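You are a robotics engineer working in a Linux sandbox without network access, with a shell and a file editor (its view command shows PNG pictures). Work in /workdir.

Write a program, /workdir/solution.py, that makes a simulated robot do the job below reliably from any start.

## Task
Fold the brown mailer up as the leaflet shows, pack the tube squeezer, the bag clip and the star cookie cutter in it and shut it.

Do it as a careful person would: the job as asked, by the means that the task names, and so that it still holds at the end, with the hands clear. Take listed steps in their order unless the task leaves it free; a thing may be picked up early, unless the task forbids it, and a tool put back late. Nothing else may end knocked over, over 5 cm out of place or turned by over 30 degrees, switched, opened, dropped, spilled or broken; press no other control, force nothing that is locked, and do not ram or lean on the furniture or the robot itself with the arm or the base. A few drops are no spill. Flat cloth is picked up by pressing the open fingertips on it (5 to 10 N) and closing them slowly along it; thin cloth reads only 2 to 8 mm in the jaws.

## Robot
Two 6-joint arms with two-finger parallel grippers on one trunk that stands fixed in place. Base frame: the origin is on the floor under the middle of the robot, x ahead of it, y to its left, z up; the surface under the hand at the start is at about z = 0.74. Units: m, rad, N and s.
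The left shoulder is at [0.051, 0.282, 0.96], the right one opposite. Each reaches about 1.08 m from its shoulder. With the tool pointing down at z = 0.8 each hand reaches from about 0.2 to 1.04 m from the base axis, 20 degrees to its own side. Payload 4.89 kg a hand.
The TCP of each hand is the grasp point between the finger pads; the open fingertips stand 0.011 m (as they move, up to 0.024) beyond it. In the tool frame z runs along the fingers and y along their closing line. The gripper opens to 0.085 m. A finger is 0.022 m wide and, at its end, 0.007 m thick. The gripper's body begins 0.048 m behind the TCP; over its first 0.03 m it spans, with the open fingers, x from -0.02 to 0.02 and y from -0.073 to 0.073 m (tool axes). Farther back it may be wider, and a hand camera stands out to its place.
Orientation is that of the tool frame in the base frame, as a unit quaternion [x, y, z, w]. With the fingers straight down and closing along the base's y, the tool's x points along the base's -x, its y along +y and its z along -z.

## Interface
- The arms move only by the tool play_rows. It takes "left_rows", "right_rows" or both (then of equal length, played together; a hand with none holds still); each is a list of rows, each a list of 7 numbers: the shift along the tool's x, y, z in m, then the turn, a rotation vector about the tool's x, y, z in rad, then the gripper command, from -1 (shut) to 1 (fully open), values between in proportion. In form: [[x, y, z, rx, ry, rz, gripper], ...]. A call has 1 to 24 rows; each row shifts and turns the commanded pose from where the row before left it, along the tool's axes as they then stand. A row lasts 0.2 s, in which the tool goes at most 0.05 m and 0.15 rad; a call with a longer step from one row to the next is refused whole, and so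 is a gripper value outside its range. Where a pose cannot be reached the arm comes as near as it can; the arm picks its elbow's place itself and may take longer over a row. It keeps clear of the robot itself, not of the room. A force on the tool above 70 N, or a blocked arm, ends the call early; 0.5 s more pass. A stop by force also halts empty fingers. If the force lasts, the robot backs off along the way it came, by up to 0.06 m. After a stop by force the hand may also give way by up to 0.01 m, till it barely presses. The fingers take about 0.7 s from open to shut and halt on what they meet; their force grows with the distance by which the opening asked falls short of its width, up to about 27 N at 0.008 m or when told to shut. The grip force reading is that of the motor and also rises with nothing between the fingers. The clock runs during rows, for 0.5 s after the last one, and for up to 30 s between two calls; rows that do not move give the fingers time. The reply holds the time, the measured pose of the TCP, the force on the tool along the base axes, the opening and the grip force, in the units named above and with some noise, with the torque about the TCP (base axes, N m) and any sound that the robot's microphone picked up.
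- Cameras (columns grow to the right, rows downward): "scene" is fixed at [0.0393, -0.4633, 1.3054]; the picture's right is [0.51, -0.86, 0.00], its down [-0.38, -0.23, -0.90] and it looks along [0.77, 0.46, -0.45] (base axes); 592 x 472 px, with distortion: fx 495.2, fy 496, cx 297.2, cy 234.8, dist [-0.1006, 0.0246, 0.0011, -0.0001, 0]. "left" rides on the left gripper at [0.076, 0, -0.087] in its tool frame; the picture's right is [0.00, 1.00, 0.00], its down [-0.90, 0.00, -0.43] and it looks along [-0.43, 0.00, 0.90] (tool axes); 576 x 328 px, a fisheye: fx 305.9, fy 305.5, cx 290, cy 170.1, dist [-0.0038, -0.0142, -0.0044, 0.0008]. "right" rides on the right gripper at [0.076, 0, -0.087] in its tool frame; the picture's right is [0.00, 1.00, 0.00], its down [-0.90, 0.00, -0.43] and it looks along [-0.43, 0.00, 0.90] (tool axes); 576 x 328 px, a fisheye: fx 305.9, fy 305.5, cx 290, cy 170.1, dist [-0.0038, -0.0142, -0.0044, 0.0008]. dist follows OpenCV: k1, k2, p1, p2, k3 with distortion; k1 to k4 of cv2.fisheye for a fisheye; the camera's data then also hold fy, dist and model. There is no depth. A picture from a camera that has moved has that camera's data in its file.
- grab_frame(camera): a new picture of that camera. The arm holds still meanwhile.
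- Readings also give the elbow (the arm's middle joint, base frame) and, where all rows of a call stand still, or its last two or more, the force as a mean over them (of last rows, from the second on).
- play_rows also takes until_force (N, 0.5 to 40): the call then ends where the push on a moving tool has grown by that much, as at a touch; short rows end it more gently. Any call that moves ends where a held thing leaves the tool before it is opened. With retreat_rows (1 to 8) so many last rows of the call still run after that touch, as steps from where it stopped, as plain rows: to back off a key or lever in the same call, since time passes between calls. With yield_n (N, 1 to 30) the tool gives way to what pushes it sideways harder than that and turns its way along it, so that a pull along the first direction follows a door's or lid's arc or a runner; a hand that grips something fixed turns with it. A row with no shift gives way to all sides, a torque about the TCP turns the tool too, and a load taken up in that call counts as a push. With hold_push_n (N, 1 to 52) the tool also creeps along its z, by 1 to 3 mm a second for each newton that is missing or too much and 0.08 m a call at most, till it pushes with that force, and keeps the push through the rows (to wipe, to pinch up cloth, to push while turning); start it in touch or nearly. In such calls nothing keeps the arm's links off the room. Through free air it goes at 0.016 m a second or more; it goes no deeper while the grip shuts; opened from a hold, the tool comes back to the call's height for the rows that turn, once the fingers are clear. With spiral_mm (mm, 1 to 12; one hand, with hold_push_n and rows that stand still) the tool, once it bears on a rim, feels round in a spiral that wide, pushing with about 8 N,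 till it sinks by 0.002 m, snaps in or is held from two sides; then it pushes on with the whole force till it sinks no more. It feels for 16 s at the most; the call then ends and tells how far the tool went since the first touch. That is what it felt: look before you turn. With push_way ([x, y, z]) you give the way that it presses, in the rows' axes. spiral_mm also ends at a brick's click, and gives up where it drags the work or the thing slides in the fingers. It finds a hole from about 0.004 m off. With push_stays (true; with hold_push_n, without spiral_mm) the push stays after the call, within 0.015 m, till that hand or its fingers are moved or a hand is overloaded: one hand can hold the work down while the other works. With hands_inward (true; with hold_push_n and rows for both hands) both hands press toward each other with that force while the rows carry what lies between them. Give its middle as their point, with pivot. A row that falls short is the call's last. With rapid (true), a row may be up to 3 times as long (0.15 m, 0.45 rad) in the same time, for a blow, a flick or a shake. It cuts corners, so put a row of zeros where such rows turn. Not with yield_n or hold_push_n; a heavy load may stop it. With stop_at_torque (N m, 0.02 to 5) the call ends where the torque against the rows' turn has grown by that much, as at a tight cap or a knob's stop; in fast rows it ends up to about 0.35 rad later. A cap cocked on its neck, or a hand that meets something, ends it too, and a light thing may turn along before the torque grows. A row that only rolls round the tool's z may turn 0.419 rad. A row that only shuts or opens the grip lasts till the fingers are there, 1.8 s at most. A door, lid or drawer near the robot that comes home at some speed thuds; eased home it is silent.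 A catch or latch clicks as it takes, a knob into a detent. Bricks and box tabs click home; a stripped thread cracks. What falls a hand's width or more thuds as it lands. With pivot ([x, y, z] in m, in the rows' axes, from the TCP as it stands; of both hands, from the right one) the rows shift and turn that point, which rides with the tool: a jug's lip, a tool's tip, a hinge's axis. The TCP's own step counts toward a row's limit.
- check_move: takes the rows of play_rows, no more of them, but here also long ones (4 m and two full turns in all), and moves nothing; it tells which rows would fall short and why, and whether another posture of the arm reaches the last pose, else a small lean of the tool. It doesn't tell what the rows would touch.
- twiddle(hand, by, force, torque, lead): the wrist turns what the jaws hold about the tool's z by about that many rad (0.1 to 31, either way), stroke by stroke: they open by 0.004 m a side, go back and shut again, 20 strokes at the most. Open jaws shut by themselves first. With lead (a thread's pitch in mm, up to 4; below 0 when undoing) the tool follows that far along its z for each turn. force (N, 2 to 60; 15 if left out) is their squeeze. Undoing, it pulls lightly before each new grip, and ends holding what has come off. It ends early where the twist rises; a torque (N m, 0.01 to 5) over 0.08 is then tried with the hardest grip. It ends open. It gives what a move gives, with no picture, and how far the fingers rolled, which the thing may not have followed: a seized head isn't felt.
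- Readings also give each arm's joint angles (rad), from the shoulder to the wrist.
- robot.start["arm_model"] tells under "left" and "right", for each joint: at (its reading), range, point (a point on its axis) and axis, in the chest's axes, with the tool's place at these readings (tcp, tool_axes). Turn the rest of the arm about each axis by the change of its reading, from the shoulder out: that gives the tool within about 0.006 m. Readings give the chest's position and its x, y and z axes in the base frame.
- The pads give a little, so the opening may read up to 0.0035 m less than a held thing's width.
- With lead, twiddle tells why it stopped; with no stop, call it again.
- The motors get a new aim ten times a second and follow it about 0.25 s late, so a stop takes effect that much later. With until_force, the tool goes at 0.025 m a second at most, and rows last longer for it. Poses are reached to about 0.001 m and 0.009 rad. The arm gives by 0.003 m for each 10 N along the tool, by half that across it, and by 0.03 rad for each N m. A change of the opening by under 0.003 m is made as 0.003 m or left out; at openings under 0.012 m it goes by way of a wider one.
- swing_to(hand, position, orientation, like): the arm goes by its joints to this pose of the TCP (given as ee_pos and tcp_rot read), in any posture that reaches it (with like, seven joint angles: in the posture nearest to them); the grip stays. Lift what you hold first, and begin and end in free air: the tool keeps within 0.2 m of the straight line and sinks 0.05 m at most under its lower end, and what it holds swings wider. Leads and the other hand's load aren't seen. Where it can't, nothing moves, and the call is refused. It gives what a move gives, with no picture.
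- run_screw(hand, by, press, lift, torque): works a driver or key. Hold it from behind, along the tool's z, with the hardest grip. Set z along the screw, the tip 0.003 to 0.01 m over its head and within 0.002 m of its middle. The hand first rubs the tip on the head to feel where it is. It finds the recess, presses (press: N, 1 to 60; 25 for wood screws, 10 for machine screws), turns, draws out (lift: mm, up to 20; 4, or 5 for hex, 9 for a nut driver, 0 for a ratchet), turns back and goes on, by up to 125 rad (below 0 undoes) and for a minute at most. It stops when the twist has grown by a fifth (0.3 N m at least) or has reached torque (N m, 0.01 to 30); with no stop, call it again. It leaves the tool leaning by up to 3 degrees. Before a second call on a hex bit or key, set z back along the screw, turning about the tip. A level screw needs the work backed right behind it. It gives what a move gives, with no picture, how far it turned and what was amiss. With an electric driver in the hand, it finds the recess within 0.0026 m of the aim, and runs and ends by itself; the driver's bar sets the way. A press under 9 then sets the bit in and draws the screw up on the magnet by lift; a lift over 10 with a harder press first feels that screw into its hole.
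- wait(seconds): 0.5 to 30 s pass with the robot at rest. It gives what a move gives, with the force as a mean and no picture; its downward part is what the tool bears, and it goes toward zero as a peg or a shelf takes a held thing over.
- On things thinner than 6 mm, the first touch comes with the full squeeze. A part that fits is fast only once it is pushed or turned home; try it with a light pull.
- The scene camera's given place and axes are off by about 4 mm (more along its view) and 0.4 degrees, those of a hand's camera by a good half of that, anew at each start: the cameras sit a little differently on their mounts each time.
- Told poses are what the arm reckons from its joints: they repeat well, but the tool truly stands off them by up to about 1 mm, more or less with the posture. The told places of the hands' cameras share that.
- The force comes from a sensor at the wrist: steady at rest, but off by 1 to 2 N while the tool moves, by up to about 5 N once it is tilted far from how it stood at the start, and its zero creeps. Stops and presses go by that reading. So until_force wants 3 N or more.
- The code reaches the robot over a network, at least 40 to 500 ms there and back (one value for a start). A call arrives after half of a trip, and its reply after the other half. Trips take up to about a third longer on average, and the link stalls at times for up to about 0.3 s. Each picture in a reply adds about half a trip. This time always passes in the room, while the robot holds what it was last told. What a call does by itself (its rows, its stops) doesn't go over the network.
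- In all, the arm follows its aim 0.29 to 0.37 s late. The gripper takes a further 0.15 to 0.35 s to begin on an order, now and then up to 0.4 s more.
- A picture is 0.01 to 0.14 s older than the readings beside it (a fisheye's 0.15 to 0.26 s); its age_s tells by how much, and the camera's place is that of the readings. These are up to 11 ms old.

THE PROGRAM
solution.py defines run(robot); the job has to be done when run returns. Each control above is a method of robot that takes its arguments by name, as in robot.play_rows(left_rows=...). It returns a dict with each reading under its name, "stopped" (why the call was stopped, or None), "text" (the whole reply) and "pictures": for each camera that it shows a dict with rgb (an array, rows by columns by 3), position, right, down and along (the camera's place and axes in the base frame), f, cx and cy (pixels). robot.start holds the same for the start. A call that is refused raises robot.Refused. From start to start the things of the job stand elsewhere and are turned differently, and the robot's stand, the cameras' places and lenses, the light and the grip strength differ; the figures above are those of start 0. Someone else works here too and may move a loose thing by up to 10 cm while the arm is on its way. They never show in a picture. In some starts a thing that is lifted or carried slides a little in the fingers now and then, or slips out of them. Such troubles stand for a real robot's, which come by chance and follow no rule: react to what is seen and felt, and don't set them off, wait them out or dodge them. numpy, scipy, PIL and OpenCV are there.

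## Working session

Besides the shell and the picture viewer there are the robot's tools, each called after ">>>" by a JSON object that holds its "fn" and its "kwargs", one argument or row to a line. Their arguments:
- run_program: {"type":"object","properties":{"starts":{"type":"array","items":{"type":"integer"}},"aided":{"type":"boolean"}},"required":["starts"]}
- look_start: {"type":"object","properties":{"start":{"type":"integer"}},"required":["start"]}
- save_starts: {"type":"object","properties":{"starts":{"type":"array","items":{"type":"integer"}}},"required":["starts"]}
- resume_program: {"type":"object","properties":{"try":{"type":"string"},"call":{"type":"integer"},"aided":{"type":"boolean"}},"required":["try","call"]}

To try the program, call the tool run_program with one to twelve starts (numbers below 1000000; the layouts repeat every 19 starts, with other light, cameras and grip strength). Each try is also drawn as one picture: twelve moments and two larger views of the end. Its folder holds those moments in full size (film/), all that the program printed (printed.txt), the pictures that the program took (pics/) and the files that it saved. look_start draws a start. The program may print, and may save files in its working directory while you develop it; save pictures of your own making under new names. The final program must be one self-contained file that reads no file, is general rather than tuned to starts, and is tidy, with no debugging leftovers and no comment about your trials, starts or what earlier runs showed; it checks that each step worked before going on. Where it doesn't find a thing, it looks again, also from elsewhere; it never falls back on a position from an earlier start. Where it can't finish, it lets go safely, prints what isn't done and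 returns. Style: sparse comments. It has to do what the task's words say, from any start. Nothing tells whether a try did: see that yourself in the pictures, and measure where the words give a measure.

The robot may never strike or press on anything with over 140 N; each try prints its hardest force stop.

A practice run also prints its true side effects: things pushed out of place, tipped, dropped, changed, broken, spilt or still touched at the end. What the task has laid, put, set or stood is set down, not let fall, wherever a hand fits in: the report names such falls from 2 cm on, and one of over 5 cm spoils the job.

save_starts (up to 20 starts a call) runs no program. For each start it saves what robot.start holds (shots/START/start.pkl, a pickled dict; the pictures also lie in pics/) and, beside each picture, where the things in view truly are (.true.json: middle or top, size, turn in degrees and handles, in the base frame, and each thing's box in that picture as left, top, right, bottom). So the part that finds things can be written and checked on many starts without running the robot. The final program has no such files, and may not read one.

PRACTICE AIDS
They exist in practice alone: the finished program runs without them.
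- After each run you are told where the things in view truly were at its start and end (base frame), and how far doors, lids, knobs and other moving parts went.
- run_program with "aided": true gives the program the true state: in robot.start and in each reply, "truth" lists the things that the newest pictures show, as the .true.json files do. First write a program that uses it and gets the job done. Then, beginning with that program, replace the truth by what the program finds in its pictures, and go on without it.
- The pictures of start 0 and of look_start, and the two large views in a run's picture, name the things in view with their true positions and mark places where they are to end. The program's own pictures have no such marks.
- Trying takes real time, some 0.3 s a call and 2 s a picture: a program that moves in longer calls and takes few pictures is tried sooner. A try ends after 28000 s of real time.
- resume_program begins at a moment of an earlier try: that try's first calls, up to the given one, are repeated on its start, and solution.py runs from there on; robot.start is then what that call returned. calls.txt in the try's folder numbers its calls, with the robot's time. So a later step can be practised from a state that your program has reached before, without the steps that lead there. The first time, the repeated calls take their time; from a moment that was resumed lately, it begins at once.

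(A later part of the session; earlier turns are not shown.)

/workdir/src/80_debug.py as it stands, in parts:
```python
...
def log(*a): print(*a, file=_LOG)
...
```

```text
truly, at the start (base frame, m): brown mailer middle [0.548, -0.023, 0.741], turned -93.0 degrees; tube squeezer middle [0.465, -0.336, 0.748], turned -26.0 degrees; brown mailer inside top [0.552, -0.024, 0.743], turned -93.0 degrees; bag clip middle [0.684, 0.178, 0.748], turned -75.0 degrees; star cookie cutter middle [0.411, 0.117, 0.748], turned 159.0 degrees; brown mailer left inner wall middle [0.56, 0.17, 0.741], turned to -0.0 degrees (shut 90.0, open 0.0); brown mailer left wall top middle [0.557, 0.136, 0.741], turned to -0.0 degrees (shut 90.0, open 0.0); brown mailer left outer wall middle [0.555, 0.101, 0.741], turned to -0.0 degrees (shut 90.0, open 0.0); brown mailer right inner wall middle [0.536, -0.217, 0.741], turned to -0.0 degrees (shut 90.0, open 0.0); brown mailer left front ear middle [0.473, 0.094, 0.741], turned to -0.0 degrees (shut 90.0, open 0.0); brown mailer right wall top middle [0.538, -0.183, 0.741], turned to -0.0 degrees (shut 90.0, open 0.0); brown mailer right back ear middle [0.622, -0.141, 0.741], turned to 0.0 degrees (shut 90.0, open 0.0); brown mailer right outer wall middle [0.54, -0.148, 0.741], turned to -0.0 degrees (shut 90.0, open 0.0); brown mailer left back ear middle [0.636, 0.084, 0.741], turned to 0.0 degrees (shut 90.0, open 0.0); brown mailer right lid wing middle [0.705, -0.138, 0.741], turned to 0.0 degrees (shut 90.0, open 0.0); brown mailer right front ear middle [0.46, -0.131, 0.741], turned to -0.0 degrees (shut 90.0, open 0.0)
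truly, at the end (base frame, m): brown mailer middle [0.487, 0.123, 0.741], turned -91.0 degrees; brown mailer left wall top middle [0.489, 0.213, 0.805], turned to 85.5 degrees (shut 90.0, open 0.0); brown mailer right wall top middle [0.486, 0.033, 0.804], turned to 93.1 degrees (shut 90.0, open 0.0); brown mailer left lid wing middle [0.491, 0.201, 0.779], turned to 99.2 degrees (shut 90.0, open 0.0); brown mailer right lid wing middle [0.487, 0.045, 0.779], turned to 99.2 degrees (shut 90.0, open 0.0); brown mailer left outer wall middle [0.489, 0.216, 0.773], turned to 89.6 degrees (shut 90.0, open 0.0); brown mailer back wall middle [0.538, 0.122, 0.773], turned to 91.1 degrees (shut 90.0, open 0.0); brown mailer right outer wall middle [0.485, 0.029, 0.773], turned to 89.6 degrees (shut 90.0, open 0.0); brown mailer right inner wall middle [0.486, 0.036, 0.773], turned to 86.2 degrees (shut 90.0, open 0.0); brown mailer lid middle [0.488, 0.123, 0.802], turned to 91.5 degrees (shut 90.0, open 0.0); brown mailer tuck flap middle [0.439, 0.124, 0.772], turned to 88.1 degrees (shut 90.0, open 0.0); brown mailer front wall middle [0.436, 0.124, 0.773], turned to 89.2 degrees (shut 90.0, open 0.0); stock carton middle [0.965, 0.5, 0.85], turned -94.0 degrees; stock carton middle [0.965, 0.51, 0.78], turned -87.0 degrees
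truly, parts that move: brown mailer left inner wall turns from 90 (shut) to 0 (open) degrees: -0 at the start, -0 to 120.9 on the way, 93.8 at the end; brown mailer left wall top turns from 90 (shut) to 0 (open) degrees: -0 at the start, -0 to 86.2 on the way, 85.5 at the end; brown mailer left outer wall turns from 90 (shut) to 0 (open) degrees: -0 at the start, -0 to 90.4 on the way, 89.6 at the end; brown mailer right inner wall turns from 90 (shut) to 0 (open) degrees: -0 at the start, -0 to 119.9 on the way, 86.2 at the end; brown mailer left front ear turns from 90 (shut) to 0 (open) degrees: -0 at the start, -23.4 to 153.3 on the way, 89.4 at the end; brown mailer right wall top turns from 90 (shut) to 0 (open) degrees: -0 at the start, -0.3 to 93.3 on the way, 93.1 at the end; brown mailer right back ear turns from 90 (shut) to 0 (open) degrees: 0 at the start, -27.9 to 150.6 on the way, 90 at the end; brown mailer right outer wall turns from 90 (shut) to 0 (open) degrees: -0 at the start, -0.1 to 90.4 on the way, 89.6 at the end
end 427 926.5

start 10: the program ran to its end; ended at 939 s after 421 calls; force stops 0; side effects: none; picture: runs/038_start10/film.png
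truly, at the start (base frame, m): brown mailer middle [0.528, 0.024, 0.741], turned -97.0 degrees; tube squeezer middle [0.598, -0.262, 0.748], turned -103.0 degrees; brown mailer inside top [0.532, 0.023, 0.743], turned -97.0 degrees; bag clip middle [0.601, 0.336, 0.748], turned -73.0 degrees; star cookie cutter middle [0.688, 0.19, 0.748], turned -95.0 degrees; brown mailer left inner wall middle [0.552, 0.216, 0.741], turned to -0.0 degrees (shut 90.0, open 0.0); brown mailer left wall top middle [0.548, 0.182, 0.741], turned to -0.0 degrees (shut 90.0, open 0.0); brown mailer left outer wall middle [0.544, 0.148, 0.741], turned to -0.0 degrees (shut 90.0, open 0.0); brown mailer left front ear middle [0.461, 0.146, 0.741], turned to -0.0 degrees (shut 90.0, open 0.0); leaflet middle [0.895, -0.254, 0.873], turned -87.0 degrees; brown mailer right lid wing middle [0.678, -0.101, 0.742], turned to 0.0 degrees (shut 90.0, open 0.0); brown mailer right back ear middle [0.595, -0.098, 0.741], turned to 0.0 degrees (shut 90.0, open 0.0); brown mailer left back ear middle [0.623, 0.125, 0.741], turned to 0.0 degrees (shut 90.0, open 0.0); brown mailer right inner wall middle [0.504, -0.168, 0.741], turned to -0.0 degrees (shut 90.0, open 0.0); brown mailer right wall top middle [0.508, -0.135, 0.741], turned to -0.0 degrees (shut 90.0, open 0.0); brown mailer right outer wall middle [0.512, -0.1, 0.741], turned to -0.0 degrees (shut 90.0, open 0.0)
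truly, at the end (base frame, m): brown mailer middle [0.528, 0.241, 0.741], turned -90.0 degrees; tube squeezer middle [0.528, 0.177, 0.751], turned 177.0 degrees; brown mailer inside top [0.532, 0.241, 0.743], turned -90.0 degrees; bag clip middle [0.529, 0.296, 0.751], turned 2.0 degrees; star cookie cutter middle [0.528, 0.239, 0.751], turned -108.0 degrees; brown mailer right lid wing middle [0.599, 0.159, 0.856], turned to 91.4 degrees (shut 90.0, open 0.0); brown mailer right wall top middle [0.527, 0.151, 0.804], turned to 92.3 degrees (shut 90.0, open 0.0); brown mailer tuck flap middle [0.671, 0.24, 0.894], turned to 0.9 degrees (shut 90.0, open 0.0); brown mailer lid middle [0.616, 0.24, 0.839], turned to -44.4 degrees (shut 90.0, open 0.0); brown mailer right inner wall middle [0.527, 0.154, 0.774], turned to 87.0 degrees (shut 90.0, open 0.0); brown mailer right outer wall middle [0.527, 0.147, 0.773], turned to 89.6 degrees (shut 90.0, open 0.0); brown mailer left lid wing middle [0.601, 0.318, 0.856], turned to 99.4 degrees (shut 90.0, open 0.0); brown mailer back wall middle [0.58, 0.24, 0.773], turned to 88.9 degrees (shut 90.0, open 0.0); brown mailer front wall middle [0.476, 0.241, 0.773], turned to 89.6 degrees (shut 90.0, open 0.0); brown mailer left wall top middle [0.528, 0.331, 0.805], turned to 85.5 degrees (shut 90.0, open 0.0); brown mailer left inner wall middle [0.528, 0.327, 0.774], turned to 93.8 degrees (shut 90.0, open 0.0)
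truly, parts that move: brown mailer left inner wall turns from 90 (shut) to 0 (open) degrees: -0 at the start, -0 to 120.8 on the way, 93.8 at the end; brown mailer left wall top turns from 90 (shut) to 0 (open) degrees: -0 at the start, -0 to 86 on the way, 85.5 at the end; brown mailer left outer wall turns from 90 (shut) to 0 (open) degrees: -0 at the start, -0 to 90.4 on the way, 89.6 at the end; brown mailer left front ear turns from 90 (shut) to 0 (open) degrees: -0 at the start, -25.1 to 154.6 on the way, 89.4 at the end; brown mailer right lid wing turns from 90 (shut) to 0 (open) degrees: 0 at the start, 0 to 168.2 on the way, 91.4 at the end; brown mailer right back ear turns from 90 (shut) to 0 (open) degrees: 0 at the start, -26.6 to 149.1 on the way, 89.4 at the end; brown mailer left back ear turns from 90 (shut) to 0 (open) degrees: 0 at the start, -26.6 to 149.5 on the way, 89.4 at the end; brown mailer right inner wall turns from 90 (shut) to 0 (open) degrees: -0 at the start, -0 to 121.4 on the way, 87 at the end
Stopped: could not grip the tube squeezer. Not done: shut the mailer.
end 421 939.1

start 11: the program ran to its end; ended at 1131 s after 442 calls; force stops 0; side effects: none; picture: runs/038_start11/film.png
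truly, at the start (base frame, m): brown mailer middle [0.731, -0.002, 0.741], turned -70.0 degrees; tube squeezer middle [0.733, -0.471, 0.748], turned -116.0 degrees; brown mailer inside top [0.735, -0.001, 0.743], turned -70.0 degrees; bag clip middle [0.812, 0.244, 0.748], turned -11.0 degrees; star cookie cutter middle [0.672, 0.323, 0.748], turned -69.0 degrees; brown mailer left inner wall middle [0.666, 0.18, 0.741], turned to -0.0 degrees (shut 90.0, open 0.0); brown mailer left front ear middle [0.616, 0.076, 0.741], turned to -0.0 degrees (shut 90.0, open 0.0); brown mailer left wall top middle [0.677, 0.148, 0.741], turned to -0.0 degrees (shut 90.0, open 0.0); brown mailer right front ear middle [0.692, -0.135, 0.741], turned to -0.0 degrees (shut 90.0, open 0.0); brown mailer left outer wall middle [0.689, 0.116, 0.741], turned to -0.0 degrees (shut 90.0, open 0.0); brown mailer front wall middle [0.653, -0.03, 0.741], turned to 0.0 degrees (shut 90.0, open 0.0); brown mailer right outer wall middle [0.773, -0.12, 0.741], turned to -0.0 degrees (shut 90.0, open 0.0); brown mailer right wall top middle [0.785, -0.153, 0.741], turned to -0.0 degrees (shut 90.0, open 0.0); brown mailer right inner wall middle [0.796, -0.184, 0.741], turned to -0.0 degrees (shut 90.0, open 0.0); brown mailer left back ear middle [0.77, 0.131, 0.741], turned to 0.0 degrees (shut 90.0, open 0.0); brown mailer right back ear middle [0.846, -0.08, 0.741], turned to 0.0 degrees (shut 90.0, open 0.0)
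truly, at the end (base frame, m): brown mailer right wall top middle [0.664, 0.032, 0.804], turned to 93.7 degrees (shut 90.0, open 0.0); brown mailer left wall top middle [0.664, 0.212, 0.805], turned to 83.2 degrees (shut 90.0, open 0.0); brown mailer right lid wing middle [0.666, 0.044, 0.78], turned to 100.1 degrees (shut 90.0, open 0.0); brown mailer right outer wall middle [0.664, 0.029, 0.773], turned to 89.6 degrees (shut 90.0, open 0.0); brown mailer right inner wall middle [0.664, 0.036, 0.773], turned to 85.6 degrees (shut 90.0, open 0.0); brown mailer back wall middle [0.715, 0.122, 0.773], turned to 91.1 degrees (shut 90.0, open 0.0); brown mailer lid middle [0.665, 0.122, 0.802], turned to 91.5 degrees (shut 90.0, open 0.0); brown mailer left lid wing middle [0.666, 0.2, 0.78], turned to 99.9 degrees (shut 90.0, open 0.0); brown mailer left outer wall middle [0.664, 0.216, 0.773], turned to 89.6 degrees (shut 90.0, open 0.0); brown mailer front wall middle [0.612, 0.122, 0.773], turned to 89.3 degrees (shut 90.0, open 0.0); stock carton middle [1.165, 0.5, 0.85], turned -94.0 degrees
truly, parts that move: brown mailer left inner wall turns from 90 (shut) to 0 (open) degrees: -0 at the start, -0 to 121 on the way, 96.1 at the end; brown mailer left front ear turns from 90 (shut) to 0 (open) degrees: -0 at the start, -22.6 to 154.1 on the way, 89.4 at the end; brown mailer left wall top turns from 90 (shut) to 0 (open) degrees: -0 at the start, -0 to 84.2 on the way, 83.2 at the end; brown mailer right front ear turns from 90 (shut) to 0 (open) degrees: -0 at the start, -22.6 to 153.9 on the way, 89.4 at the end; brown mailer left outer wall turns from 90 (shut) to 0 (open) degrees: -0 at the start, -0.1 to 90.4 on the way, 89.6 at the end; brown mailer front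 wall turns from 90 (shut) to 0 (open) degrees: 0 at the start, 0 to 144.6 on the way, 89.3 at the end; brown mailer right outer wall turns from 90 (shut) to 0 (open) degrees: -0 at the start, -0 to 90.4 on the way, 89.6 at the end; brown mailer right wall top turns from 90 (shut) to 0 (open) degrees: -0 at the start, -0 to 94.5 on the way, 93.7 at the end
end 442 1128.4

start 12: the program ran to its end; ended at 905 s after 410 calls; force stops 0; side effects: none; picture: runs/038_start12/film.png
truly, at the start (base frame, m): brown mailer middle [0.67, -0.006, 0.741], turned -9.0 degrees; tube squeezer middle [0.583, -0.348, 0.748], turned -159.0 degrees; brown mailer inside top [0.671, -0.002, 0.743], turned -9.0 degrees; bag clip middle [0.635, 0.315, 0.748], turned 16.0 degrees; star cookie cutter middle [0.488, 0.187, 0.748], turned -64.0 degrees; brown mailer left front ear middle [0.546, -0.068, 0.741], turned to -0.0 degrees (shut 90.0, open 0.0); brown mailer front wall middle [0.657, -0.087, 0.741], turned to 0.0 degrees (shut 90.0, open 0.0); brown mailer left outer wall middle [0.547, 0.014, 0.741], turned to -0.0 degrees (shut 90.0, open 0.0); brown mailer left wall top middle [0.513, 0.02, 0.741], turned to -0.0 degrees (shut 90.0, open 0.0); brown mailer right front ear middle [0.768, -0.105, 0.741], turned to -0.0 degrees (shut 90.0, open 0.0); brown mailer tuck flap middle [0.71, 0.233, 0.741], turned to -0.0 degrees (shut 90.0, open 0.0); brown mailer left inner wall middle [0.479, 0.025, 0.741], turned to -0.0 degrees (shut 90.0, open 0.0); brown mailer lid middle [0.697, 0.156, 0.741], turned to -0.0 degrees (shut 90.0, open 0.0); brown mailer right outer wall middle [0.794, -0.026, 0.741], turned to -0.0 degrees (shut 90.0, open 0.0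); brown mailer left back ear middle [0.573, 0.093, 0.741], turned to 0.0 degrees (shut 90.0, open 0.0); brown mailer back wall middle [0.684, 0.076, 0.741], turned to -0.0 degrees (shut 90.0, open 0.0)
truly, at the end (base frame, m): brown mailer left wall top middle [0.521, 0.215, 0.805], turned to 84.0 degrees (shut 90.0, open 0.0); brown mailer right wall top middle [0.519, 0.035, 0.804], turned to 92.5 degrees (shut 90.0, open 0.0); brown mailer left lid wing middle [0.523, 0.203, 0.779], turned to 99.3 degrees (shut 90.0, open 0.0); brown mailer right lid wing middle [0.521, 0.047, 0.779], turned to 99.4 degrees (shut 90.0, open 0.0); brown mailer left outer wall middle [0.521, 0.218, 0.773], turned to 89.6 degrees (shut 90.0, open 0.0); brown mailer back wall middle [0.571, 0.124, 0.773], turned to 91.1 degrees (shut 90.0, open 0.0); brown mailer right outer wall middle [0.519, 0.031, 0.773], turned to 89.6 degrees (shut 90.0, open 0.0); brown mailer right inner wall middle [0.519, 0.038, 0.774], turned to 86.9 degrees (shut 90.0, open 0.0); brown mailer lid middle [0.52, 0.125, 0.802], turned to 91.5 degrees (shut 90.0, open 0.0); brown mailer front wall middle [0.468, 0.126, 0.773], turned to 89.3 degrees (shut 90.0, open 0.0); leaflet middle [0.925, -0.357, 0.873], turned -98.0 degrees; stock carton middle [1.015, 0.55, 0.85], turned -94.0 degrees
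truly, parts that move: brown mailer left front ear turns from 90 (shut) to 0 (open) degrees: -0 at the start, -24.1 to 152.2 on the way, 89.4 at the end; brown mailer front wall turns from 90 (shut) to 0 (open) degrees: 0 at the start, 0 to 145.1 on the way, 89.3 at the end; brown mailer left outer wall turns from 90 (shut) to 0 (open) degrees: -0 at the start, -0 to 90.4 on the way, 89.6 at the end; brown mailer left wall top turns from 90 (shut) to 0 (open) degrees: -0 at the start, -0.1 to 84.8 on the way, 84 at the end; brown mailer right front ear turns from 90 (shut) to 0 (open) degrees: -0 at the start, -24.1 to 154.3 on the way, 89.4 at the end; brown mailer tuck flap turns from 90 (shut) to 0 (open) degrees: -0 at the start, -0 to 115 on the way, 88.1 at the end; brown mailer left inner wall turns from 90 (shut) to 0 (open) degrees: -0 at the start, -0 to 120.4 on the way, 95.3 at the end; brown mailer lid turns from 90 (shut) to 0 (open) degrees: -0 at the start, -76.5 to 91.5 on the way, 91.5 at the end
end 410 903.6

start 13: the program ran to its end; ended at 1121 s after 505 calls; force stops 0; side effects: none; picture: runs/038_start13/film.png
truly, at the start (base frame, m): brown mailer middle [0.702, -0.001, 0.741], turned -162.0 degrees; tube squeezer middle [0.602, -0.3, 0.748], turned -56.0 degrees; brown mailer inside top [0.704, -0.004, 0.743], turned -162.0 degrees; bag clip middle [0.795, 0.231, 0.748], turned -60.0 degrees; star cookie cutter middle [0.684, 0.215, 0.748], turned 73.0 degrees; brown mailer right lid wing middle [0.654, -0.19, 0.741], turned to 0.0 degrees (shut 90.0, open 0.0); brown mailer right back ear middle [0.621, -0.113, 0.741], turned to 0.0 degrees (shut 90.0, open 0.0); brown mailer tuck flap middle [0.778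, -0.231, 0.741], turned to -0.0 degrees (shut 90.0, open 0.0); brown mailer lid middle [0.754, -0.157, 0.741], turned to -0.0 degrees (shut 90.0, open 0.0); brown mailer front wall middle [0.676, 0.078, 0.741], turned to 0.0 degrees (shut 90.0, open 0.0); brown mailer right front ear middle [0.57, 0.042, 0.741], turned to -0.0 degrees (shut 90.0, open 0.0); brown mailer right inner wall middle [0.518, -0.061, 0.741], turned to -0.0 degrees (shut 90.0, open 0.0); brown mailer right wall top middle [0.551, -0.051, 0.741], turned to -0.0 degrees (shut 90.0, open 0.0); brown mailer back wall middle [0.728, -0.08, 0.741], turned to -0.0 degrees (shut 90.0, open 0.0); brown mailer right outer wall middle [0.584, -0.04, 0.741], turned to -0.0 degrees (shut 90.0, open 0.0); brown mailer left front ear middle [0.784, 0.112, 0.741], turned to -0.0 degrees (shut 90.0, open 0.0)
truly, at the end (base frame, m): brown mailer left wall top middle [0.642, 0.049, 0.805], turned to 84.6 degrees (shut 90.0, open 0.0); brown mailer right wall top middle [0.576, 0.217, 0.804], turned to 92.9 degrees (shut 90.0, open 0.0); brown mailer left lid wing middle [0.636, 0.06, 0.779], turned to 98.9 degrees (shut 90.0, open 0.0); brown mailer left outer wall middle [0.643, 0.046, 0.773], turned to 89.6 degrees (shut 90.0, open 0.0); brown mailer left inner wall middle [0.64, 0.053, 0.774], turned to 94.8 degrees (shut 90.0, open 0.0); brown mailer lid middle [0.608, 0.133, 0.802], turned to 91.5 degrees (shut 90.0, open 0.0); brown mailer right lid wing middle [0.579, 0.206, 0.779], turned to 99.0 degrees (shut 90.0, open 0.0); brown mailer right inner wall middle [0.577, 0.214, 0.774], turned to 86.4 degrees (shut 90.0, open 0.0); brown mailer right outer wall middle [0.574, 0.22, 0.773], turned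 to 89.6 degrees (shut 90.0, open 0.0); brown mailer front wall middle [0.657, 0.152, 0.773], turned to 89.3 degrees (shut 90.0, open 0.0); brown mailer back wall middle [0.561, 0.115, 0.773], turned to 91.1 degrees (shut 90.0, open 0.0)
truly, parts that move: brown mailer right lid wing turns from 90 (shut) to 0 (open) degrees: 0 at the start, 0 to 168.7 on the way, 99 at the end; brown mailer right back ear turns from 90 (shut) to 0 (open) degrees: 0 at the start, -27.9 to 151 on the way, 90.1 at the end; brown mailer tuck flap turns from 90 (shut) to 0 (open) degrees: -0 at the start, -0 to 115.3 on the way, 88.1 at the end; brown mailer lid turns from 90 (shut) to 0 (open) degrees: -0 at the start, -76.3 to 91.5 on the way, 91.5 at the end; brown mailer front wall turns from 90 (shut) to 0 (open) degrees: 0 at the start, 0 to 144 on the way, 89.3 at the end; brown mailer right front ear turns from 90 (shut) to 0 (open) degrees: -0 at the start, -21 to 151.4 on the way, 89.4 at the end; brown mailer right inner wall turns from 90 (shut) to 0 (open) degrees: -0 at the start, -0 to 110.7 on the way, 86.4 at the end; brown mailer right wall top turns from 90 (shut) to 0 (open) degrees: -0 at the start, -0.2 to 94.3 on the way, 92.9 at the end
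Stopped: could not slide the tray into place. Not done: shut the mailer.
end 505 1121.3

start 14: the program ran to its end; ended at 965 s after 439 calls; force stops 0; side effects: none; picture: runs/038_start14/film.png
truly, at the start (base frame, m): brown mailer middle [0.5, -0.061, 0.741], turned -141.0 degrees; tube squeezer middle [0.458, -0.422, 0.748], turned 104.0 degrees; brown mailer inside top [0.502, -0.064, 0.743], turned -141.0 degrees; bag clip middle [0.661, 0.201, 0.748], turned 145.0 degrees; star cookie cutter middle [0.466, 0.251, 0.748], turned -73.0 degrees; brown mailer right lid wing middle [0.521, -0.255, 0.741], turned to 0.0 degrees (shut 90.0, open 0.0); brown mailer right back ear middle [0.463, -0.195, 0.741], turned to 0.0 degrees (shut 90.0, open 0.0); brown mailer back wall middle [0.552, -0.126, 0.741], turned to -0.0 degrees (shut 90.0, open 0.0); brown mailer lid middle [0.603, -0.189, 0.741], turned to -0.0 degrees (shut 90.0, open 0.0); brown mailer right outer wall middle [0.402, -0.14, 0.741], turned to -0.0 degrees (shut 90.0, open 0.0); brown mailer tuck flap middle [0.651, -0.25, 0.741], turned to -0.0 degrees (shut 90.0, open 0.0); brown mailer right wall top middle [0.375, -0.161, 0.741], turned to -0.0 degrees (shut 90.0, open 0.0); brown mailer right inner wall middle [0.349, -0.183, 0.741], turned to -0.0 degrees (shut 90.0, open 0.0); brown mailer left lid wing middle [0.684, -0.123, 0.741], turned to 0.0 degrees (shut 90.0, open 0.0); brown mailer left back ear middle [0.638, -0.054, 0.741], turned to 0.0 degrees (shut 90.0, open 0.0); brown mailer right front ear middle [0.361, -0.068, 0.741], turned to -0.0 degrees (shut 90.0, open 0.0)
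truly, at the end (base frame, m): brown mailer left wall top middle [0.49, 0.213, 0.805], turned to 81.0 degrees (shut 90.0, open 0.0); brown mailer right wall top middle [0.488, 0.032, 0.804], turned to 93.8 degrees (shut 90.0, open 0.0); brown mailer left lid wing middle [0.491, 0.201, 0.779], turned to 99.2 degrees (shut 90.0, open 0.0); brown mailer right lid wing middle [0.49, 0.044, 0.779], turned to 99.2 degrees (shut 90.0, open 0.0); brown mailer left outer wall middle [0.49, 0.216, 0.773], turned to 89.6 degrees (shut 90.0, open 0.0); brown mailer back wall middle [0.54, 0.122, 0.773], turned to 91.1 degrees (shut 90.0, open 0.0); brown mailer right outer wall middle [0.488, 0.029, 0.773], turned to 89.6 degrees (shut 90.0, open 0.0); brown mailer right inner wall middle [0.488, 0.036, 0.773], turned to 85.5 degrees (shut 90.0, open 0.0); brown mailer lid middle [0.489, 0.122, 0.802], turned to 91.5 degrees (shut 90.0, open 0.0); brown mailer front wall middle [0.437, 0.123, 0.773], turned to 89.2 degrees (shut 90.0, open 0.0); stock carton middle [0.965, 0.45, 0.85], turned -94.0 degrees; leaflet middle [0.896, -0.311, 0.873], turned -98.0 degrees; stock carton middle [0.965, 0.46, 0.78], turned -87.0 degrees
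truly, parts that move: brown mailer right lid wing turns from 90 (shut) to 0 (open) degrees: 0 at the start, 0 to 168.8 on the way, 99.2 at the end; brown mailer right back ear turns from 90 (shut) to 0 (open) degrees: 0 at the start, -27.9 to 148.6 on the way, 90 at the end; brown mailer back wall turns from 90 (shut) to 0 (open) degrees: -0 at the start, -0 to 147.1 on the way, 91.1 at the end; brown mailer lid turns from 90 (shut) to 0 (open) degrees: -0 at the start, -76 to 91.5 on the way, 91.5 at the end; brown mailer right outer wall turns from 90 (shut) to 0 (open) degrees: -0 at the start, -0 to 90.4 on the way, 89.6 at the end; brown mailer tuck flap turns from 90 (shut) to 0 (open) degrees: -0 at the start, -0 to 113.9 on the way, 88.1 at the end; brown mailer right wall top turns from 90 (shut) to 0 (open) degrees: -0 at the start, -0.2 to 94.1 on the way, 93.8 at the end; brown mailer right inner wall turns from 90 (shut) to 0 (open) degrees: -0 at the start, -0 to 121.1 on the way, 85.5 at the end
end 439 964.1

start 15: the program ran to its end; ended at 888 s after 430 calls; force stops 0; side effects: none; picture: runs/038_start15/film.png
truly, at the start (base frame, m): brown mailer middle [0.812, 0.021, 0.741], turned 104.0 degrees; tube squeezer middle [0.576, -0.439, 0.748], turned 58.0 degrees; brown mailer inside top [0.808, 0.02, 0.743], turned 104.0 degrees; bag clip middle [0.748, 0.333, 0.748], turned -84.0 degrees; star cookie cutter middle [0.564, 0.279, 0.748], turned 115.0 degrees; brown mailer left lid wing middle [0.678, -0.121, 0.741], turned to 0.0 degrees (shut 90.0, open 0.0); brown mailer left back ear middle [0.76, -0.108, 0.741], turned to 0.0 degrees (shut 90.0, open 0.0); brown mailer lid middle [0.652, -0.019, 0.741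], turned to -0.0 degrees (shut 90.0, open 0.0); brown mailer tuck flap middle [0.577, -0.038, 0.741], turned to -0.0 degrees (shut 90.0, open 0.0); brown mailer back wall middle [0.731, 0.001, 0.741], turned to -0.0 degrees (shut 90.0, open 0.0); brown mailer left wall top middle [0.851, -0.134, 0.741], turned to -0.0 degrees (shut 90.0, open 0.0); brown mailer left outer wall middle [0.842, -0.1, 0.741], turned to -0.0 degrees (shut 90.0, open 0.0); brown mailer left inner wall middle [0.859, -0.167, 0.741], turned to -0.0 degrees (shut 90.0, open 0.0); brown mailer right lid wing middle [0.627, 0.083, 0.741], turned to 0.0 degrees (shut 90.0, open 0.0); brown mailer right back ear middle [0.705, 0.11, 0.741], turned to 0.0 degrees (shut 90.0, open 0.0); brown mailer right inner wall middle [0.765, 0.209, 0.741], turned to -0.0 degrees (shut 90.0, open 0.0)
truly, at the end (base frame, m): brown mailer left wall top middle [0.568, 0.214, 0.805], turned to 84.6 degrees (shut 90.0, open 0.0); brown mailer right wall top middle [0.567, 0.034, 0.804], turned to 93.2 degrees (shut 90.0, open 0.0); brown mailer left lid wing middle [0.57, 0.202, 0.779], turned to 99.2 degrees (shut 90.0, open 0.0); brown mailer right lid wing middle [0.568, 0.045, 0.779], turned to 98.9 degrees (shut 90.0, open 0.0); brown mailer left outer wall middle [0.568, 0.217, 0.773], turned to 89.6 degrees (shut 90.0, open 0.0); brown mailer right outer wall middle [0.567, 0.03, 0.773], turned to 89.6 degrees (shut 90.0, open 0.0); brown mailer back wall middle [0.618, 0.124, 0.773], turned to 91.1 degrees (shut 90.0, open 0.0); brown mailer right inner wall middle [0.567, 0.038, 0.773], turned to 86.1 degrees (shut 90.0, open 0.0); brown mailer lid middle [0.568, 0.124, 0.802], turned to 91.5 degrees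 (shut 90.0, open 0.0); brown mailer front wall middle [0.516, 0.124, 0.773], turned to 89.3 degrees (shut 90.0, open 0.0); leaflet middle [1.062, -0.24, 0.873], turned -88.0 degrees; stock carton middle [1.065, 0.5, 0.85], turned -94.0 degrees
truly, parts that move: brown mailer left lid wing turns from 90 (shut) to 0 (open) degrees: 0 at the start, 0 to 168.6 on the way, 99.2 at the end; brown mailer left back ear turns from 90 (shut) to 0 (open) degrees: 0 at the start, -27.9 to 150.1 on the way, 89.5 at the end; brown mailer lid turns from 90 (shut) to 0 (open) degrees: -0 at the start, -75.3 to 91.5 on the way, 91.5 at the end; brown mailer tuck flap turns from 90 (shut) to 0 (open) degrees: -0 at the start, -0 to 112.9 on the way, 88.1 at the end; brown mailer back wall turns from 90 (shut) to 0 (open) degrees: -0 at the start, -0.1 to 146.9 on the way, 91.1 at the end; brown mailer left wall top turns from 90 (shut) to 0 (open) degrees: -0 at the start, -0.4 to 85.2 on the way, 84.6 at the end; brown mailer left outer wall turns from 90 (shut) to 0 (open) degrees: -0 at the start, -0.1 to 90.4 on the way, 89.6 at the end; brown mailer left inner wall turns from 90 (shut) to 0 (open) degrees: -0 at the start, -0 to 120.7 on the way, 94.7 at the end
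end 430 887.1

start 16: the program ran to its end; ended at 1045 s after 525 calls; force stops 0; side effects: none; picture: runs/038_start16/film.png
truly, at the start (base frame, m): brown mailer middle [0.652, 0.1, 0.741], turned -69.0 degrees; tube squeezer middle [0.598, -0.244, 0.748], turned 96.0 degrees; brown mailer inside top [0.655, 0.101, 0.743], turned -69.0 degrees; bag clip middle [0.532, 0.409, 0.748], turned 154.0 degrees; star cookie cutter middle [0.636, 0.385, 0.748], turned 50.0 degrees; brown mailer right front ear middle [0.615, -0.034, 0.741], turned to -0.0 degrees (shut 90.0, open 0.0); brown mailer right wall top middle [0.708, -0.05, 0.741], turned to -0.0 degrees (shut 90.0, open 0.0); brown mailer right outer wall middle [0.696, -0.017, 0.741], turned to -0.0 degrees (shut 90.0, open 0.0); brown mailer front wall middle [0.574, 0.07, 0.741], turned to 0.0 degrees (shut 90.0, open 0.0); brown mailer right inner wall middle [0.72, -0.082, 0.741], turned to -0.0 degrees (shut 90.0, open 0.0); brown mailer left inner wall middle [0.583, 0.281, 0.741], turned to -0.0 degrees (shut 90.0, open 0.0); brown mailer left wall top middle [0.595, 0.249, 0.741], turned to -0.0 degrees (shut 90.0, open 0.0); brown mailer right back ear middle [0.768, 0.023, 0.741], turned to 0.0 degrees (shut 90.0, open 0.0); brown mailer left outer wall middle [0.608, 0.217, 0.741], turned to -0.0 degrees (shut 90.0, open 0.0); brown mailer left front ear middle [0.536, 0.176, 0.741], turned to -0.0 degrees (shut 90.0, open 0.0); brown mailer back wall middle [0.729, 0.129, 0.741], turned to -0.0 degrees (shut 90.0, open 0.0)
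truly, at the end (base frame, m): brown mailer middle [0.562, 0.146, 0.741], turned 127.0 degrees; brown mailer left wall top middle [0.616, 0.073, 0.805], turned to 83.5 degrees (shut 90.0, open 0.0); brown mailer right wall top middle [0.508, 0.218, 0.804], turned to 91.9 degrees (shut 90.0, open 0.0); brown mailer lid middle [0.562, 0.145, 0.802], turned to 91.5 degrees (shut 90.0, open 0.0); brown mailer left lid wing middle [0.608, 0.082, 0.779], turned to 99.3 degrees (shut 90.0, open 0.0); brown mailer left outer wall middle [0.618, 0.071, 0.773], turned to 89.6 degrees (shut 90.0, open 0.0); brown mailer front wall middle [0.604, 0.177, 0.773], turned to 89.3 degrees (shut 90.0, open 0.0); brown mailer left inner wall middle [0.614, 0.076, 0.775], turned to 95.8 degrees (shut 90.0, open 0.0); brown mailer right lid wing middle [0.514, 0.208, 0.779], turned to 96.8 degrees (shut 90.0, open 0.0); brown mailer right inner wall middle [0.511, 0.215, 0.774], turned to 87.5 degrees (shut 90.0, open 0.0); brown mailer right outer wall middle [0.506, 0.221, 0.773], turned to 89.6 degrees (shut 90.0, open 0.0); brown mailer back wall middle [0.521, 0.115, 0.773], turned to 91.1 degrees (shut 90.0, open 0.0)
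truly, parts that move: brown mailer right front ear turns from 90 (shut) to 0 (open) degrees: -0 at the start, -25.3 to 150.8 on the way, 89.4 at the end; brown mailer right wall top turns from 90 (shut) to 0 (open) degrees: -0 at the start, -0 to 93.6 on the way, 91.9 at the end; brown mailer right outer wall turns from 90 (shut) to 0 (open) degrees: -0 at the start, -0.1 to 90.4 on the way, 89.6 at the end; brown mailer front wall turns from 90 (shut) to 0 (open) degrees: 0 at the start, 0 to 145.6 on the way, 89.3 at the end; brown mailer right inner wall turns from 90 (shut) to 0 (open) degrees: -0 at the start, -0 to 120.5 on the way, 87.5 at the end; brown mailer left inner wall turns from 90 (shut) to 0 (open) degrees: -0 at the start, -0 to 120.8 on the way, 95.8 at the end; brown mailer left wall top turns from 90 (shut) to 0 (open) degrees: -0 at the start, -0 to 85.8 on the way, 83.5 at the end; brown mailer right back ear turns from 90 (shut) to 0 (open) degrees: 0 at the start, -26.6 to 148.7 on the way, 90.1 at the end
Stopped: could not slide the tray into place. Not done: shut the mailer.
end 525 1044.6

start 18: the program ran to its end; ended at 179 s after 92 calls; force stops 0; side effects: none; picture: runs/038_start18/film.png
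truly, at the start (base frame, m): brown mailer middle [0.735, 0.143, 0.741], turned 49.0 degrees; tube squeezer middle [0.71, -0.164, 0.748], turned 0.0 degrees; brown mailer inside top [0.732, 0.145, 0.743], turned 49.0 degrees; bag clip middle [0.721, 0.436, 0.748], turned -168.0 degrees; star cookie cutter middle [0.764, 0.368, 0.748], turned 7.0 degrees; brown mailer left inner wall middle [0.609, -0.004, 0.741], turned to -0.0 degrees (shut 90.0, open 0.0); brown mailer left wall top middle [0.631, 0.021, 0.741], turned to -0.0 degrees (shut 90.0, open 0.0); brown mailer left front ear middle [0.723, 0.004, 0.741], turned to -0.0 degrees (shut 90.0, open 0.0); brown mailer left outer wall middle [0.653, 0.048, 0.741], turned to -0.0 degrees (shut 90.0, open 0.0); brown mailer tuck flap middle [0.551, 0.3, 0.741], turned to -0.0 degrees (shut 90.0, open 0.0); brown mailer lid middle [0.61, 0.25, 0.741], turned to -0.0 degrees (shut 90.0, open 0.0); brown mailer right lid wing middle [0.679, 0.329, 0.741], turned to 0.0 degrees (shut 90.0, open 0.0); brown mailer left back ear middle [0.6, 0.11, 0.741], turned to 0.0 degrees (shut 90.0, open 0.0); brown mailer left lid wing middle [0.542, 0.17, 0.741], turned to 0.0 degrees (shut 90.0, open 0.0); brown mailer front wall middle [0.798, 0.089, 0.741], turned to 0.0 degrees (shut 90.0, open 0.0); brown mailer back wall middle [0.672, 0.197, 0.741], turned to -0.0 degrees (shut 90.0, open 0.0)
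truly, at the end (base frame, m): brown mailer middle [0.665, 0.097, 0.742], turned -1.0 degrees; tube squeezer middle [0.585, -0.33, 0.748], turned 0.0 degrees; brown mailer inside top [0.665, 0.101, 0.743], turned -1.0 degrees; bag clip middle [0.588, 0.52, 0.748], turned 180.0 degrees; star cookie cutter middle [0.705, 0.521, 0.748], turned 0.0 degrees; brown mailer front wall middle [0.664, 0.014, 0.742], turned to 0.0 degrees (shut 90.0, open 0.0); brown mailer back wall middle [0.666, 0.18, 0.742], turned to -0.0 degrees (shut 90.0, open 0.0); brown mailer tuck flap middle [0.667, 0.339, 0.741], turned to 0.0 degrees (shut 90.0, open 0.0); brown mailer right outer wall middle [0.79, 0.096, 0.742], turned to 0.0 degrees (shut 90.0, open 0.0); brown mailer left outer wall middle [0.54, 0.099, 0.742], turned to 0.0 degrees (shut 90.0, open 0.0); brown mailer right front ear middle [0.776, 0.014, 0.742], turned to 0.1 degrees (shut 90.0, open 0.0); brown mailer left front ear middle [0.551, 0.017, 0.742], turned to -0.0 degrees (shut 90.0, open 0.0); brown mailer right back ear middle [0.778, 0.178, 0.742], turned to 0.0 degrees (shut 90.0, open 0.0); brown mailer left back ear middle [0.553, 0.18, 0.742], turned to 0.1 degrees (shut 90.0, open 0.0); brown mailer right wall top middle [0.825, 0.096, 0.742], turned to 0.0 degrees (shut 90.0, open 0.0); brown mailer left wall top middle [0.505, 0.099, 0.742], turned to 0.0 degrees (shut 90.0, open 0.0)
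truly, parts that move: brown mailer left inner wall turns from 90 (shut) to 0 (open) degrees: -0 at the start, -0 to -0 on the way, -0 at the end; brown mailer left wall top turns from 90 (shut) to 0 (open) degrees: -0 at the start, -0 to -0 on the way, 0 at the end; brown mailer left front ear turns from 90 (shut) to 0 (open) degrees: -0 at the start, -0.1 to -0 on the way, -0 at the end; brown mailer left outer wall turns from 90 (shut) to 0 (open) degrees: -0 at the start, -0 to 0.1 on the way, 0 at the end; brown mailer tuck flap turns from 90 (shut) to 0 (open) degrees: -0 at the start, -0 to -0 on the way, 0 at the end; brown mailer lid turns from 90 (shut) to 0 (open) degrees: -0 at the start, -0 to -0 on the way, -0 at the end; brown mailer right lid wing turns from 90 (shut) to 0 (open) degrees: 0 at the start, 0 to 0.1 on the way, 0.1 at the end; brown mailer left back ear turns from 90 (shut) to 0 (open) degrees: 0 at the start, 0 to 0.1 on the way, 0.1 at the end
Stopped: the cameras' views of the blank do not agree. Not done: fold the mailer, pack the tube squeezer, pack the bag clip, pack the star cookie cutter, shut the mailer.
end 92 179.2
```

```bash
cd /workdir; cat > w/tail.sh <<'E'
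#!/bin/bash
# tail.sh RUN PATTERN N : from the first line matching PATTERN
sed -n "/$2/,\$p" /workdir/runs/$1/log.txt | grep -v 'travel:.*watch\|release\|press:\|bear:\|^  miss 0\|prise:\|changed by as much' | cut -c1-${4:-190} | head -${3:-40}
E
chmod +x w/tail.sh; echo 18; grep 'calmiss\|EDGE' runs/038_start18/log.txt; echo 13; w/tail.sh 038_start13 lower_lid 16; echo 16; w/tail.sh 038_start16 lower_lid 14;  echo 10; grep 'SPOT\|push_aside:' runs/038_start10/log.txt | sed -n '10,34p' | cut -c1-150; grep -h 'calmiss\|^CAL' runs/038*/log.txt | cut -c1-170
```

```text
18
EDGE 508.0
  calmiss 0.089
  calmiss 0.09
  calmiss 0.09
13
417 934s lower_lid:672<shut l[ 14.8 156.2 174.2] F[0 0 0] w60
419 945s lower_lid:673<shut l[ 14.  -10.3  84.1] F[-2 -3  6] w61 lid=56 flap=115
420 948s lower_lid:675<shut l[ 14.1 -19.1  63.9] F[-1  0  7] w74 lid=88 flap=92
  NOTE 422 ['stopped in row 3 (left hand): the held thing left the tool; the commanded pose is now the measured one']
423 954s lower_lid:677<shut l[ 15.6 -20.3 122.5] F[-1  0  0] w73 hold[ 2 -1  5] squeezer@616,69,-2 cutter@621,132,70
LOOK 425 v059 ok miss[0.017, 0.014, 0.262, 0.011] cpu0.4 at[614.8 121.1]-90.8 err[-0.1  0.8]0.2 flap=100/92 lw=94/99 lid=86/88 rw=97/99
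432 972s shut:1195<run l[ -0.7 -28.7  98.2] F[ 0  0 -1] w0
LOOK 437 v060 ok miss[0.023, 0.018, 0.02, 0.016] cpu0.2 at[615.1 121.7]-90.9 err[-0.7  1.1]0.1 flap=99/88 lw=94/99 lid=66/92 rw=97/99
LOOK 445 v061 ok miss[0.023, 0.011] cpu0.5 at[615.4 121.7]-90.7 err[-0.7  1.3]0.3 flap=99/88? lw=94/99 lid=84/92 rw=97/99
LOOK 448 v062 ok miss[0.023, 0.056, 0.271, 0.012] cpu0.3 at[615.4 122.1]-90.7 err[-1.1  1.4]0.3 flap=90/88? lw=94/99 lid=90/92 rw=97/99
454 1009s shut:1195<run l[ -1.5 -27.6  98.9] F[0 0 0] w0
LOOK 459 v063 ok miss[0.02, 0.022, 0.02, 0.017] cpu0.2 at[614.7 122.7]-91.1 err[-1.8  0.7]-0.1 flap=70/88? lw=94/99 lid=25/92 rw=97/99
LOOK 467 v064 BAD miss[0.261, 0.243] cpu0.5 at[614.7 122.7]-91.1 err[-1.8  0.7]-0.1 flap=70/88? lw=94/99 lid=25/92 rw=97/99
LOOK 468 v065 ok any miss[0.169, 0.058] cpu0.7 at[614.8 123.6]88.8 err[-2.6  0.8]179.8 flap=117/88? lw=94/99 lid=55/92 rw=97/99
471 1038s travel:706<make_room l[650.9 423.6 259.4] F[0 0 0] w85
472 1041s carry:529<slide r[  0.3 -55.5  37.6] F[0 1 5] w46
16
414 837s lower_lid:672<shut l[ 14.4 156.3 173.6] F[0 1 0] w60
416 846s lower_lid:673<shut l[ 14.5 -10.3  87.5] F[ 0 -1  8] w61 lid=52 flap=113
417 850s lower_lid:675<shut l[ 14.3 -20.3  66. ] F[-3  2  7] w74 lid=86 flap=93 cutter@571,121,36
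419 854s lower_lid:677<shut l[ 14.  -21.3 122.6] F[0 0 0] w73
LOOK 421 v057 ok miss[0.02, 0.052, 0.065, 0.011] cpu0.3 at[566.8 120.6]-90.3 err[1.4 0.8]0.7 flap=90/93 lw=100/100 lid=90/87 rw=94/98
428 870s shut:1195<run l[ -0.3 -28.3  98.4] F[-1  1 -1] w0
LOOK 433 v058 ok miss[0.018, 0.016, 0.019, 0.011] cpu0.2 at[566.7 121.4]-90.6 err[1.6 1.7]0.4 flap=100/88 lw=100/100 lid=65/92 rw=94/98
LOOK 442 v059 ok miss[0.026, 0.013] cpu0.3 at[567.  121.9]-90.6 err[1. 2.]0.4 flap=100/88? lw=100/100 lid=84/92 rw=94/98
LOOK 445 v060 ok miss[0.025, 0.038, 0.254, 0.014] cpu0.3 at[566.3 121.7]-90.7 err[1.3 1.4]0.3 flap=90/88? lw=100/100 lid=90/92 rw=94/98
452 907s shut:1195<run l[ -0.8 -28.6  98.1] F[-1  0 -1] w0
LOOK 457 v061 ok miss[0.02, 0.017, 0.018, 0.012] cpu0.2 at[565.9 123. ]-90.8 err[-0.   0.9]0.2 flap=100/88? lw=100/100 lid=65/92 rw=94/98
LOOK 466 v062 ok miss[0.023, 0.013] cpu0.3 at[565.2 123.3]-91.1 err[-0.3  0.2]-0.1 flap=100/88? lw=100/100 lid=84/92 rw=94/98
LOOK 469 v063 ok miss[0.025, 0.039, 0.248, 0.013] cpu0.3 at[565.  123.1]-91.1 err[-0.1  0. ]-0.1 flap=90/88? lw=100/100 lid=90/92 rw=94/98
475 940s shut:1195<run l[ -0.5 -27.1  99.1] F[ 0  0 -1] w0
10
SPOT 323 v038 tube squeezer ok at[ 599.3 -262.9]78 err[0.5 1.5]0.7
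SPOT 328 v039 tube squeezer ok at[526.7 112.2]1 err[-2.7 -0.2]0.3
SPOT 333 v040 tube squeezer ok at[522.2 112.3]1 err[-1.2  0.7]0.5
336 772s push_aside:1150<pack r[-27.4   2.4   6.6] F[0 0 0] w0
337 775s push_aside:1151<pack r[15.9  1.5  7.1] F[0 1 0] w0 squeezer@521,70,179
338 778s push_aside:1152<pack r[ 10.5   1.9 109.8] F[0 0 0] w60
SPOT 339 v041 tube squeezer ok at[522.3  69.6]-1 err[-1.3  0.4]-0.4
SPOT 345 v043 bag clip ok at[488.9 519.6]1 err[ 0.9 -0.4]0.6
SPOT 350 v044 bag clip ok at[525.3 140.2]-180 err[3.3 0.2]-0.8
SPOT 355 v045 bag clip ok at[522.6 140.3]1 err[2.6 0.2]-0.2
358 820s push_aside:1150<pack l[8.3 3.2 6.9] F[1 0 1] w0
359 823s push_aside:1151<pack l[-28.6   3.7   7.5] F[1 0 1] w0 clip@520,175,2
360 825s push_aside:1152<pack l[-17.7   3.8 110.4] F[1 0 0] w60
SPOT 361 v046 bag clip ok at[522.2 175.9]2 err[2.2 0.8]0.0
SPOT 367 v048 star cookie cutter ok at[609.1 516.1]-3 err[-0.2  3.2]0.5
SPOT 372 v049 star cookie cutter ok at[526.7 120.9]2 err[-0.4  4.8]0.5
SPOT 377 v050 star cookie cutter ok at[522.5 121.1]1 err[-0.2  3.7]0.4
SPOT 384 v052 tube squeezer ok at[522.9  64.1]0 err[-1.9  0.9]0.0
SPOT 385 v053 bag clip ok at[523.  178.9]3 err[3.1 1.7]-0.2
SPOT 386 v054 star cookie cutter ok at[523.  121.4]2 err[-0.5  4. ]0.6
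SPOT 393 v056 tube squeezer ok at[522.5  65.3]-0 err[-1.5 -0.3]-0.0
SPOT 398 v057 tube squeezer ok at[524.1  92.1]1 err[-1.1 -0.1]0.7
SPOT 400 v058 tube squeezer ok at[524.1  91.8]-0 err[-1.1  0.2]-0.1
SPOT 405 v059 tube squeezer ok at[526.1 121.9]-0 err[-1.1 -0.9]0.7
SPOT 407 v060 tube squeezer ok at[526.  121.5]-1 err[-1.  -0.5]0.4
  calmiss 0.017
CAL {'left': array([ 0.3,  1.7, -0.8, -0.3,  0.1, -0.3]), 'right': array([-1. , -1. ,  2.8,  0. ,  0.2, -0.2])} err[1.1 0.1]0.1
  calmiss 0.015
CAL {'left': array([ 1.5, -3.1,  0.1,  0.2,  0.1, -0. ]), 'right': array([ 0.8, -0.7, -5.9, -0.2,  0.1,  0.4])} err[0.8 1.1]-0.6
  calmiss 0.014
CAL {'left': array([ 1. ,  0.8, -1.4, -0.1, -0. ,  0.2]), 'right': array([ 0.6,  0. ,  0.7, -0.1, -0. ,  0.1])} err[1.1 1. ]0.1
  calmiss 0.015
CAL {'left': array([ 0.6,  2.2, -3.8,  0. , -0.2, -0.2]), 'right': array([-0.8, -0.5, -0.2, -0.1,  0.2, -0.3])} err[0.4 0.9]0.3
  calmiss 0.018
CAL {'left': array([ 0.1,  2.3,  0.7, -0.1,  0. ,  0. ]), 'right': array([ 0.4, -1.1, -3.1, -0.2,  0.1,  0.5])} err[-0.  -1.1]-0.3
  calmiss 0.016
CAL {'left': array([-0. ,  1.6, -3.5, -0.1,  0.3, -0.2]), 'right': array([-1.5,  1.1,  2.9, -0.1,  0.1, -0.1])} err[ 0.9 -0.5]0.5
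  calmiss 0.015
CAL {'left': array([ 0.8,  2. ,  1.8, -0.1,  0.3, -0.4]), 'right': array([-0.6, -1. ,  1.9, -0.3,  0.1, -0.3])} err[ 1.5 -1.7]-0.1
  calmiss 0.089
  calmiss 0.09
  calmiss 0.09
  calmiss 0.016
CAL {'left': array([ 1.2,  1.2,  0.5, -0.2,  0.1, -0.4]), 'right': array([-1.7,  1. , -4.1, -0.1,  0.3, -0.3])} err[ 1.4 -0.7]0.7
  calmiss 0.015
CAL {'left': array([-0.1, -1.5, -0.6, -0. , -0.2, -0.2]), 'right': array([ 1.6,  0.5, -2.5, -0.1,  0.4, -0.2])} err[0.8 0.8]0.2
  calmiss 0.014
CAL {'left': array([-0.9,  0.4, -3.6, -0.2, -0.1, -0.1]), 'right': array([-1.6,  0.2, -0.1, -0.1,  0.1,  0.1])} err[1.6 1.2]-0.1
  calmiss 0.018
CAL {'left': array([-0.2,  1.5, -0. ,  0. , -0. , -0.3]), 'right': array([-1. ,  1.5,  1. ,  0.1,  0.1, -0.2])} err[0.1 0.4]0.1
```

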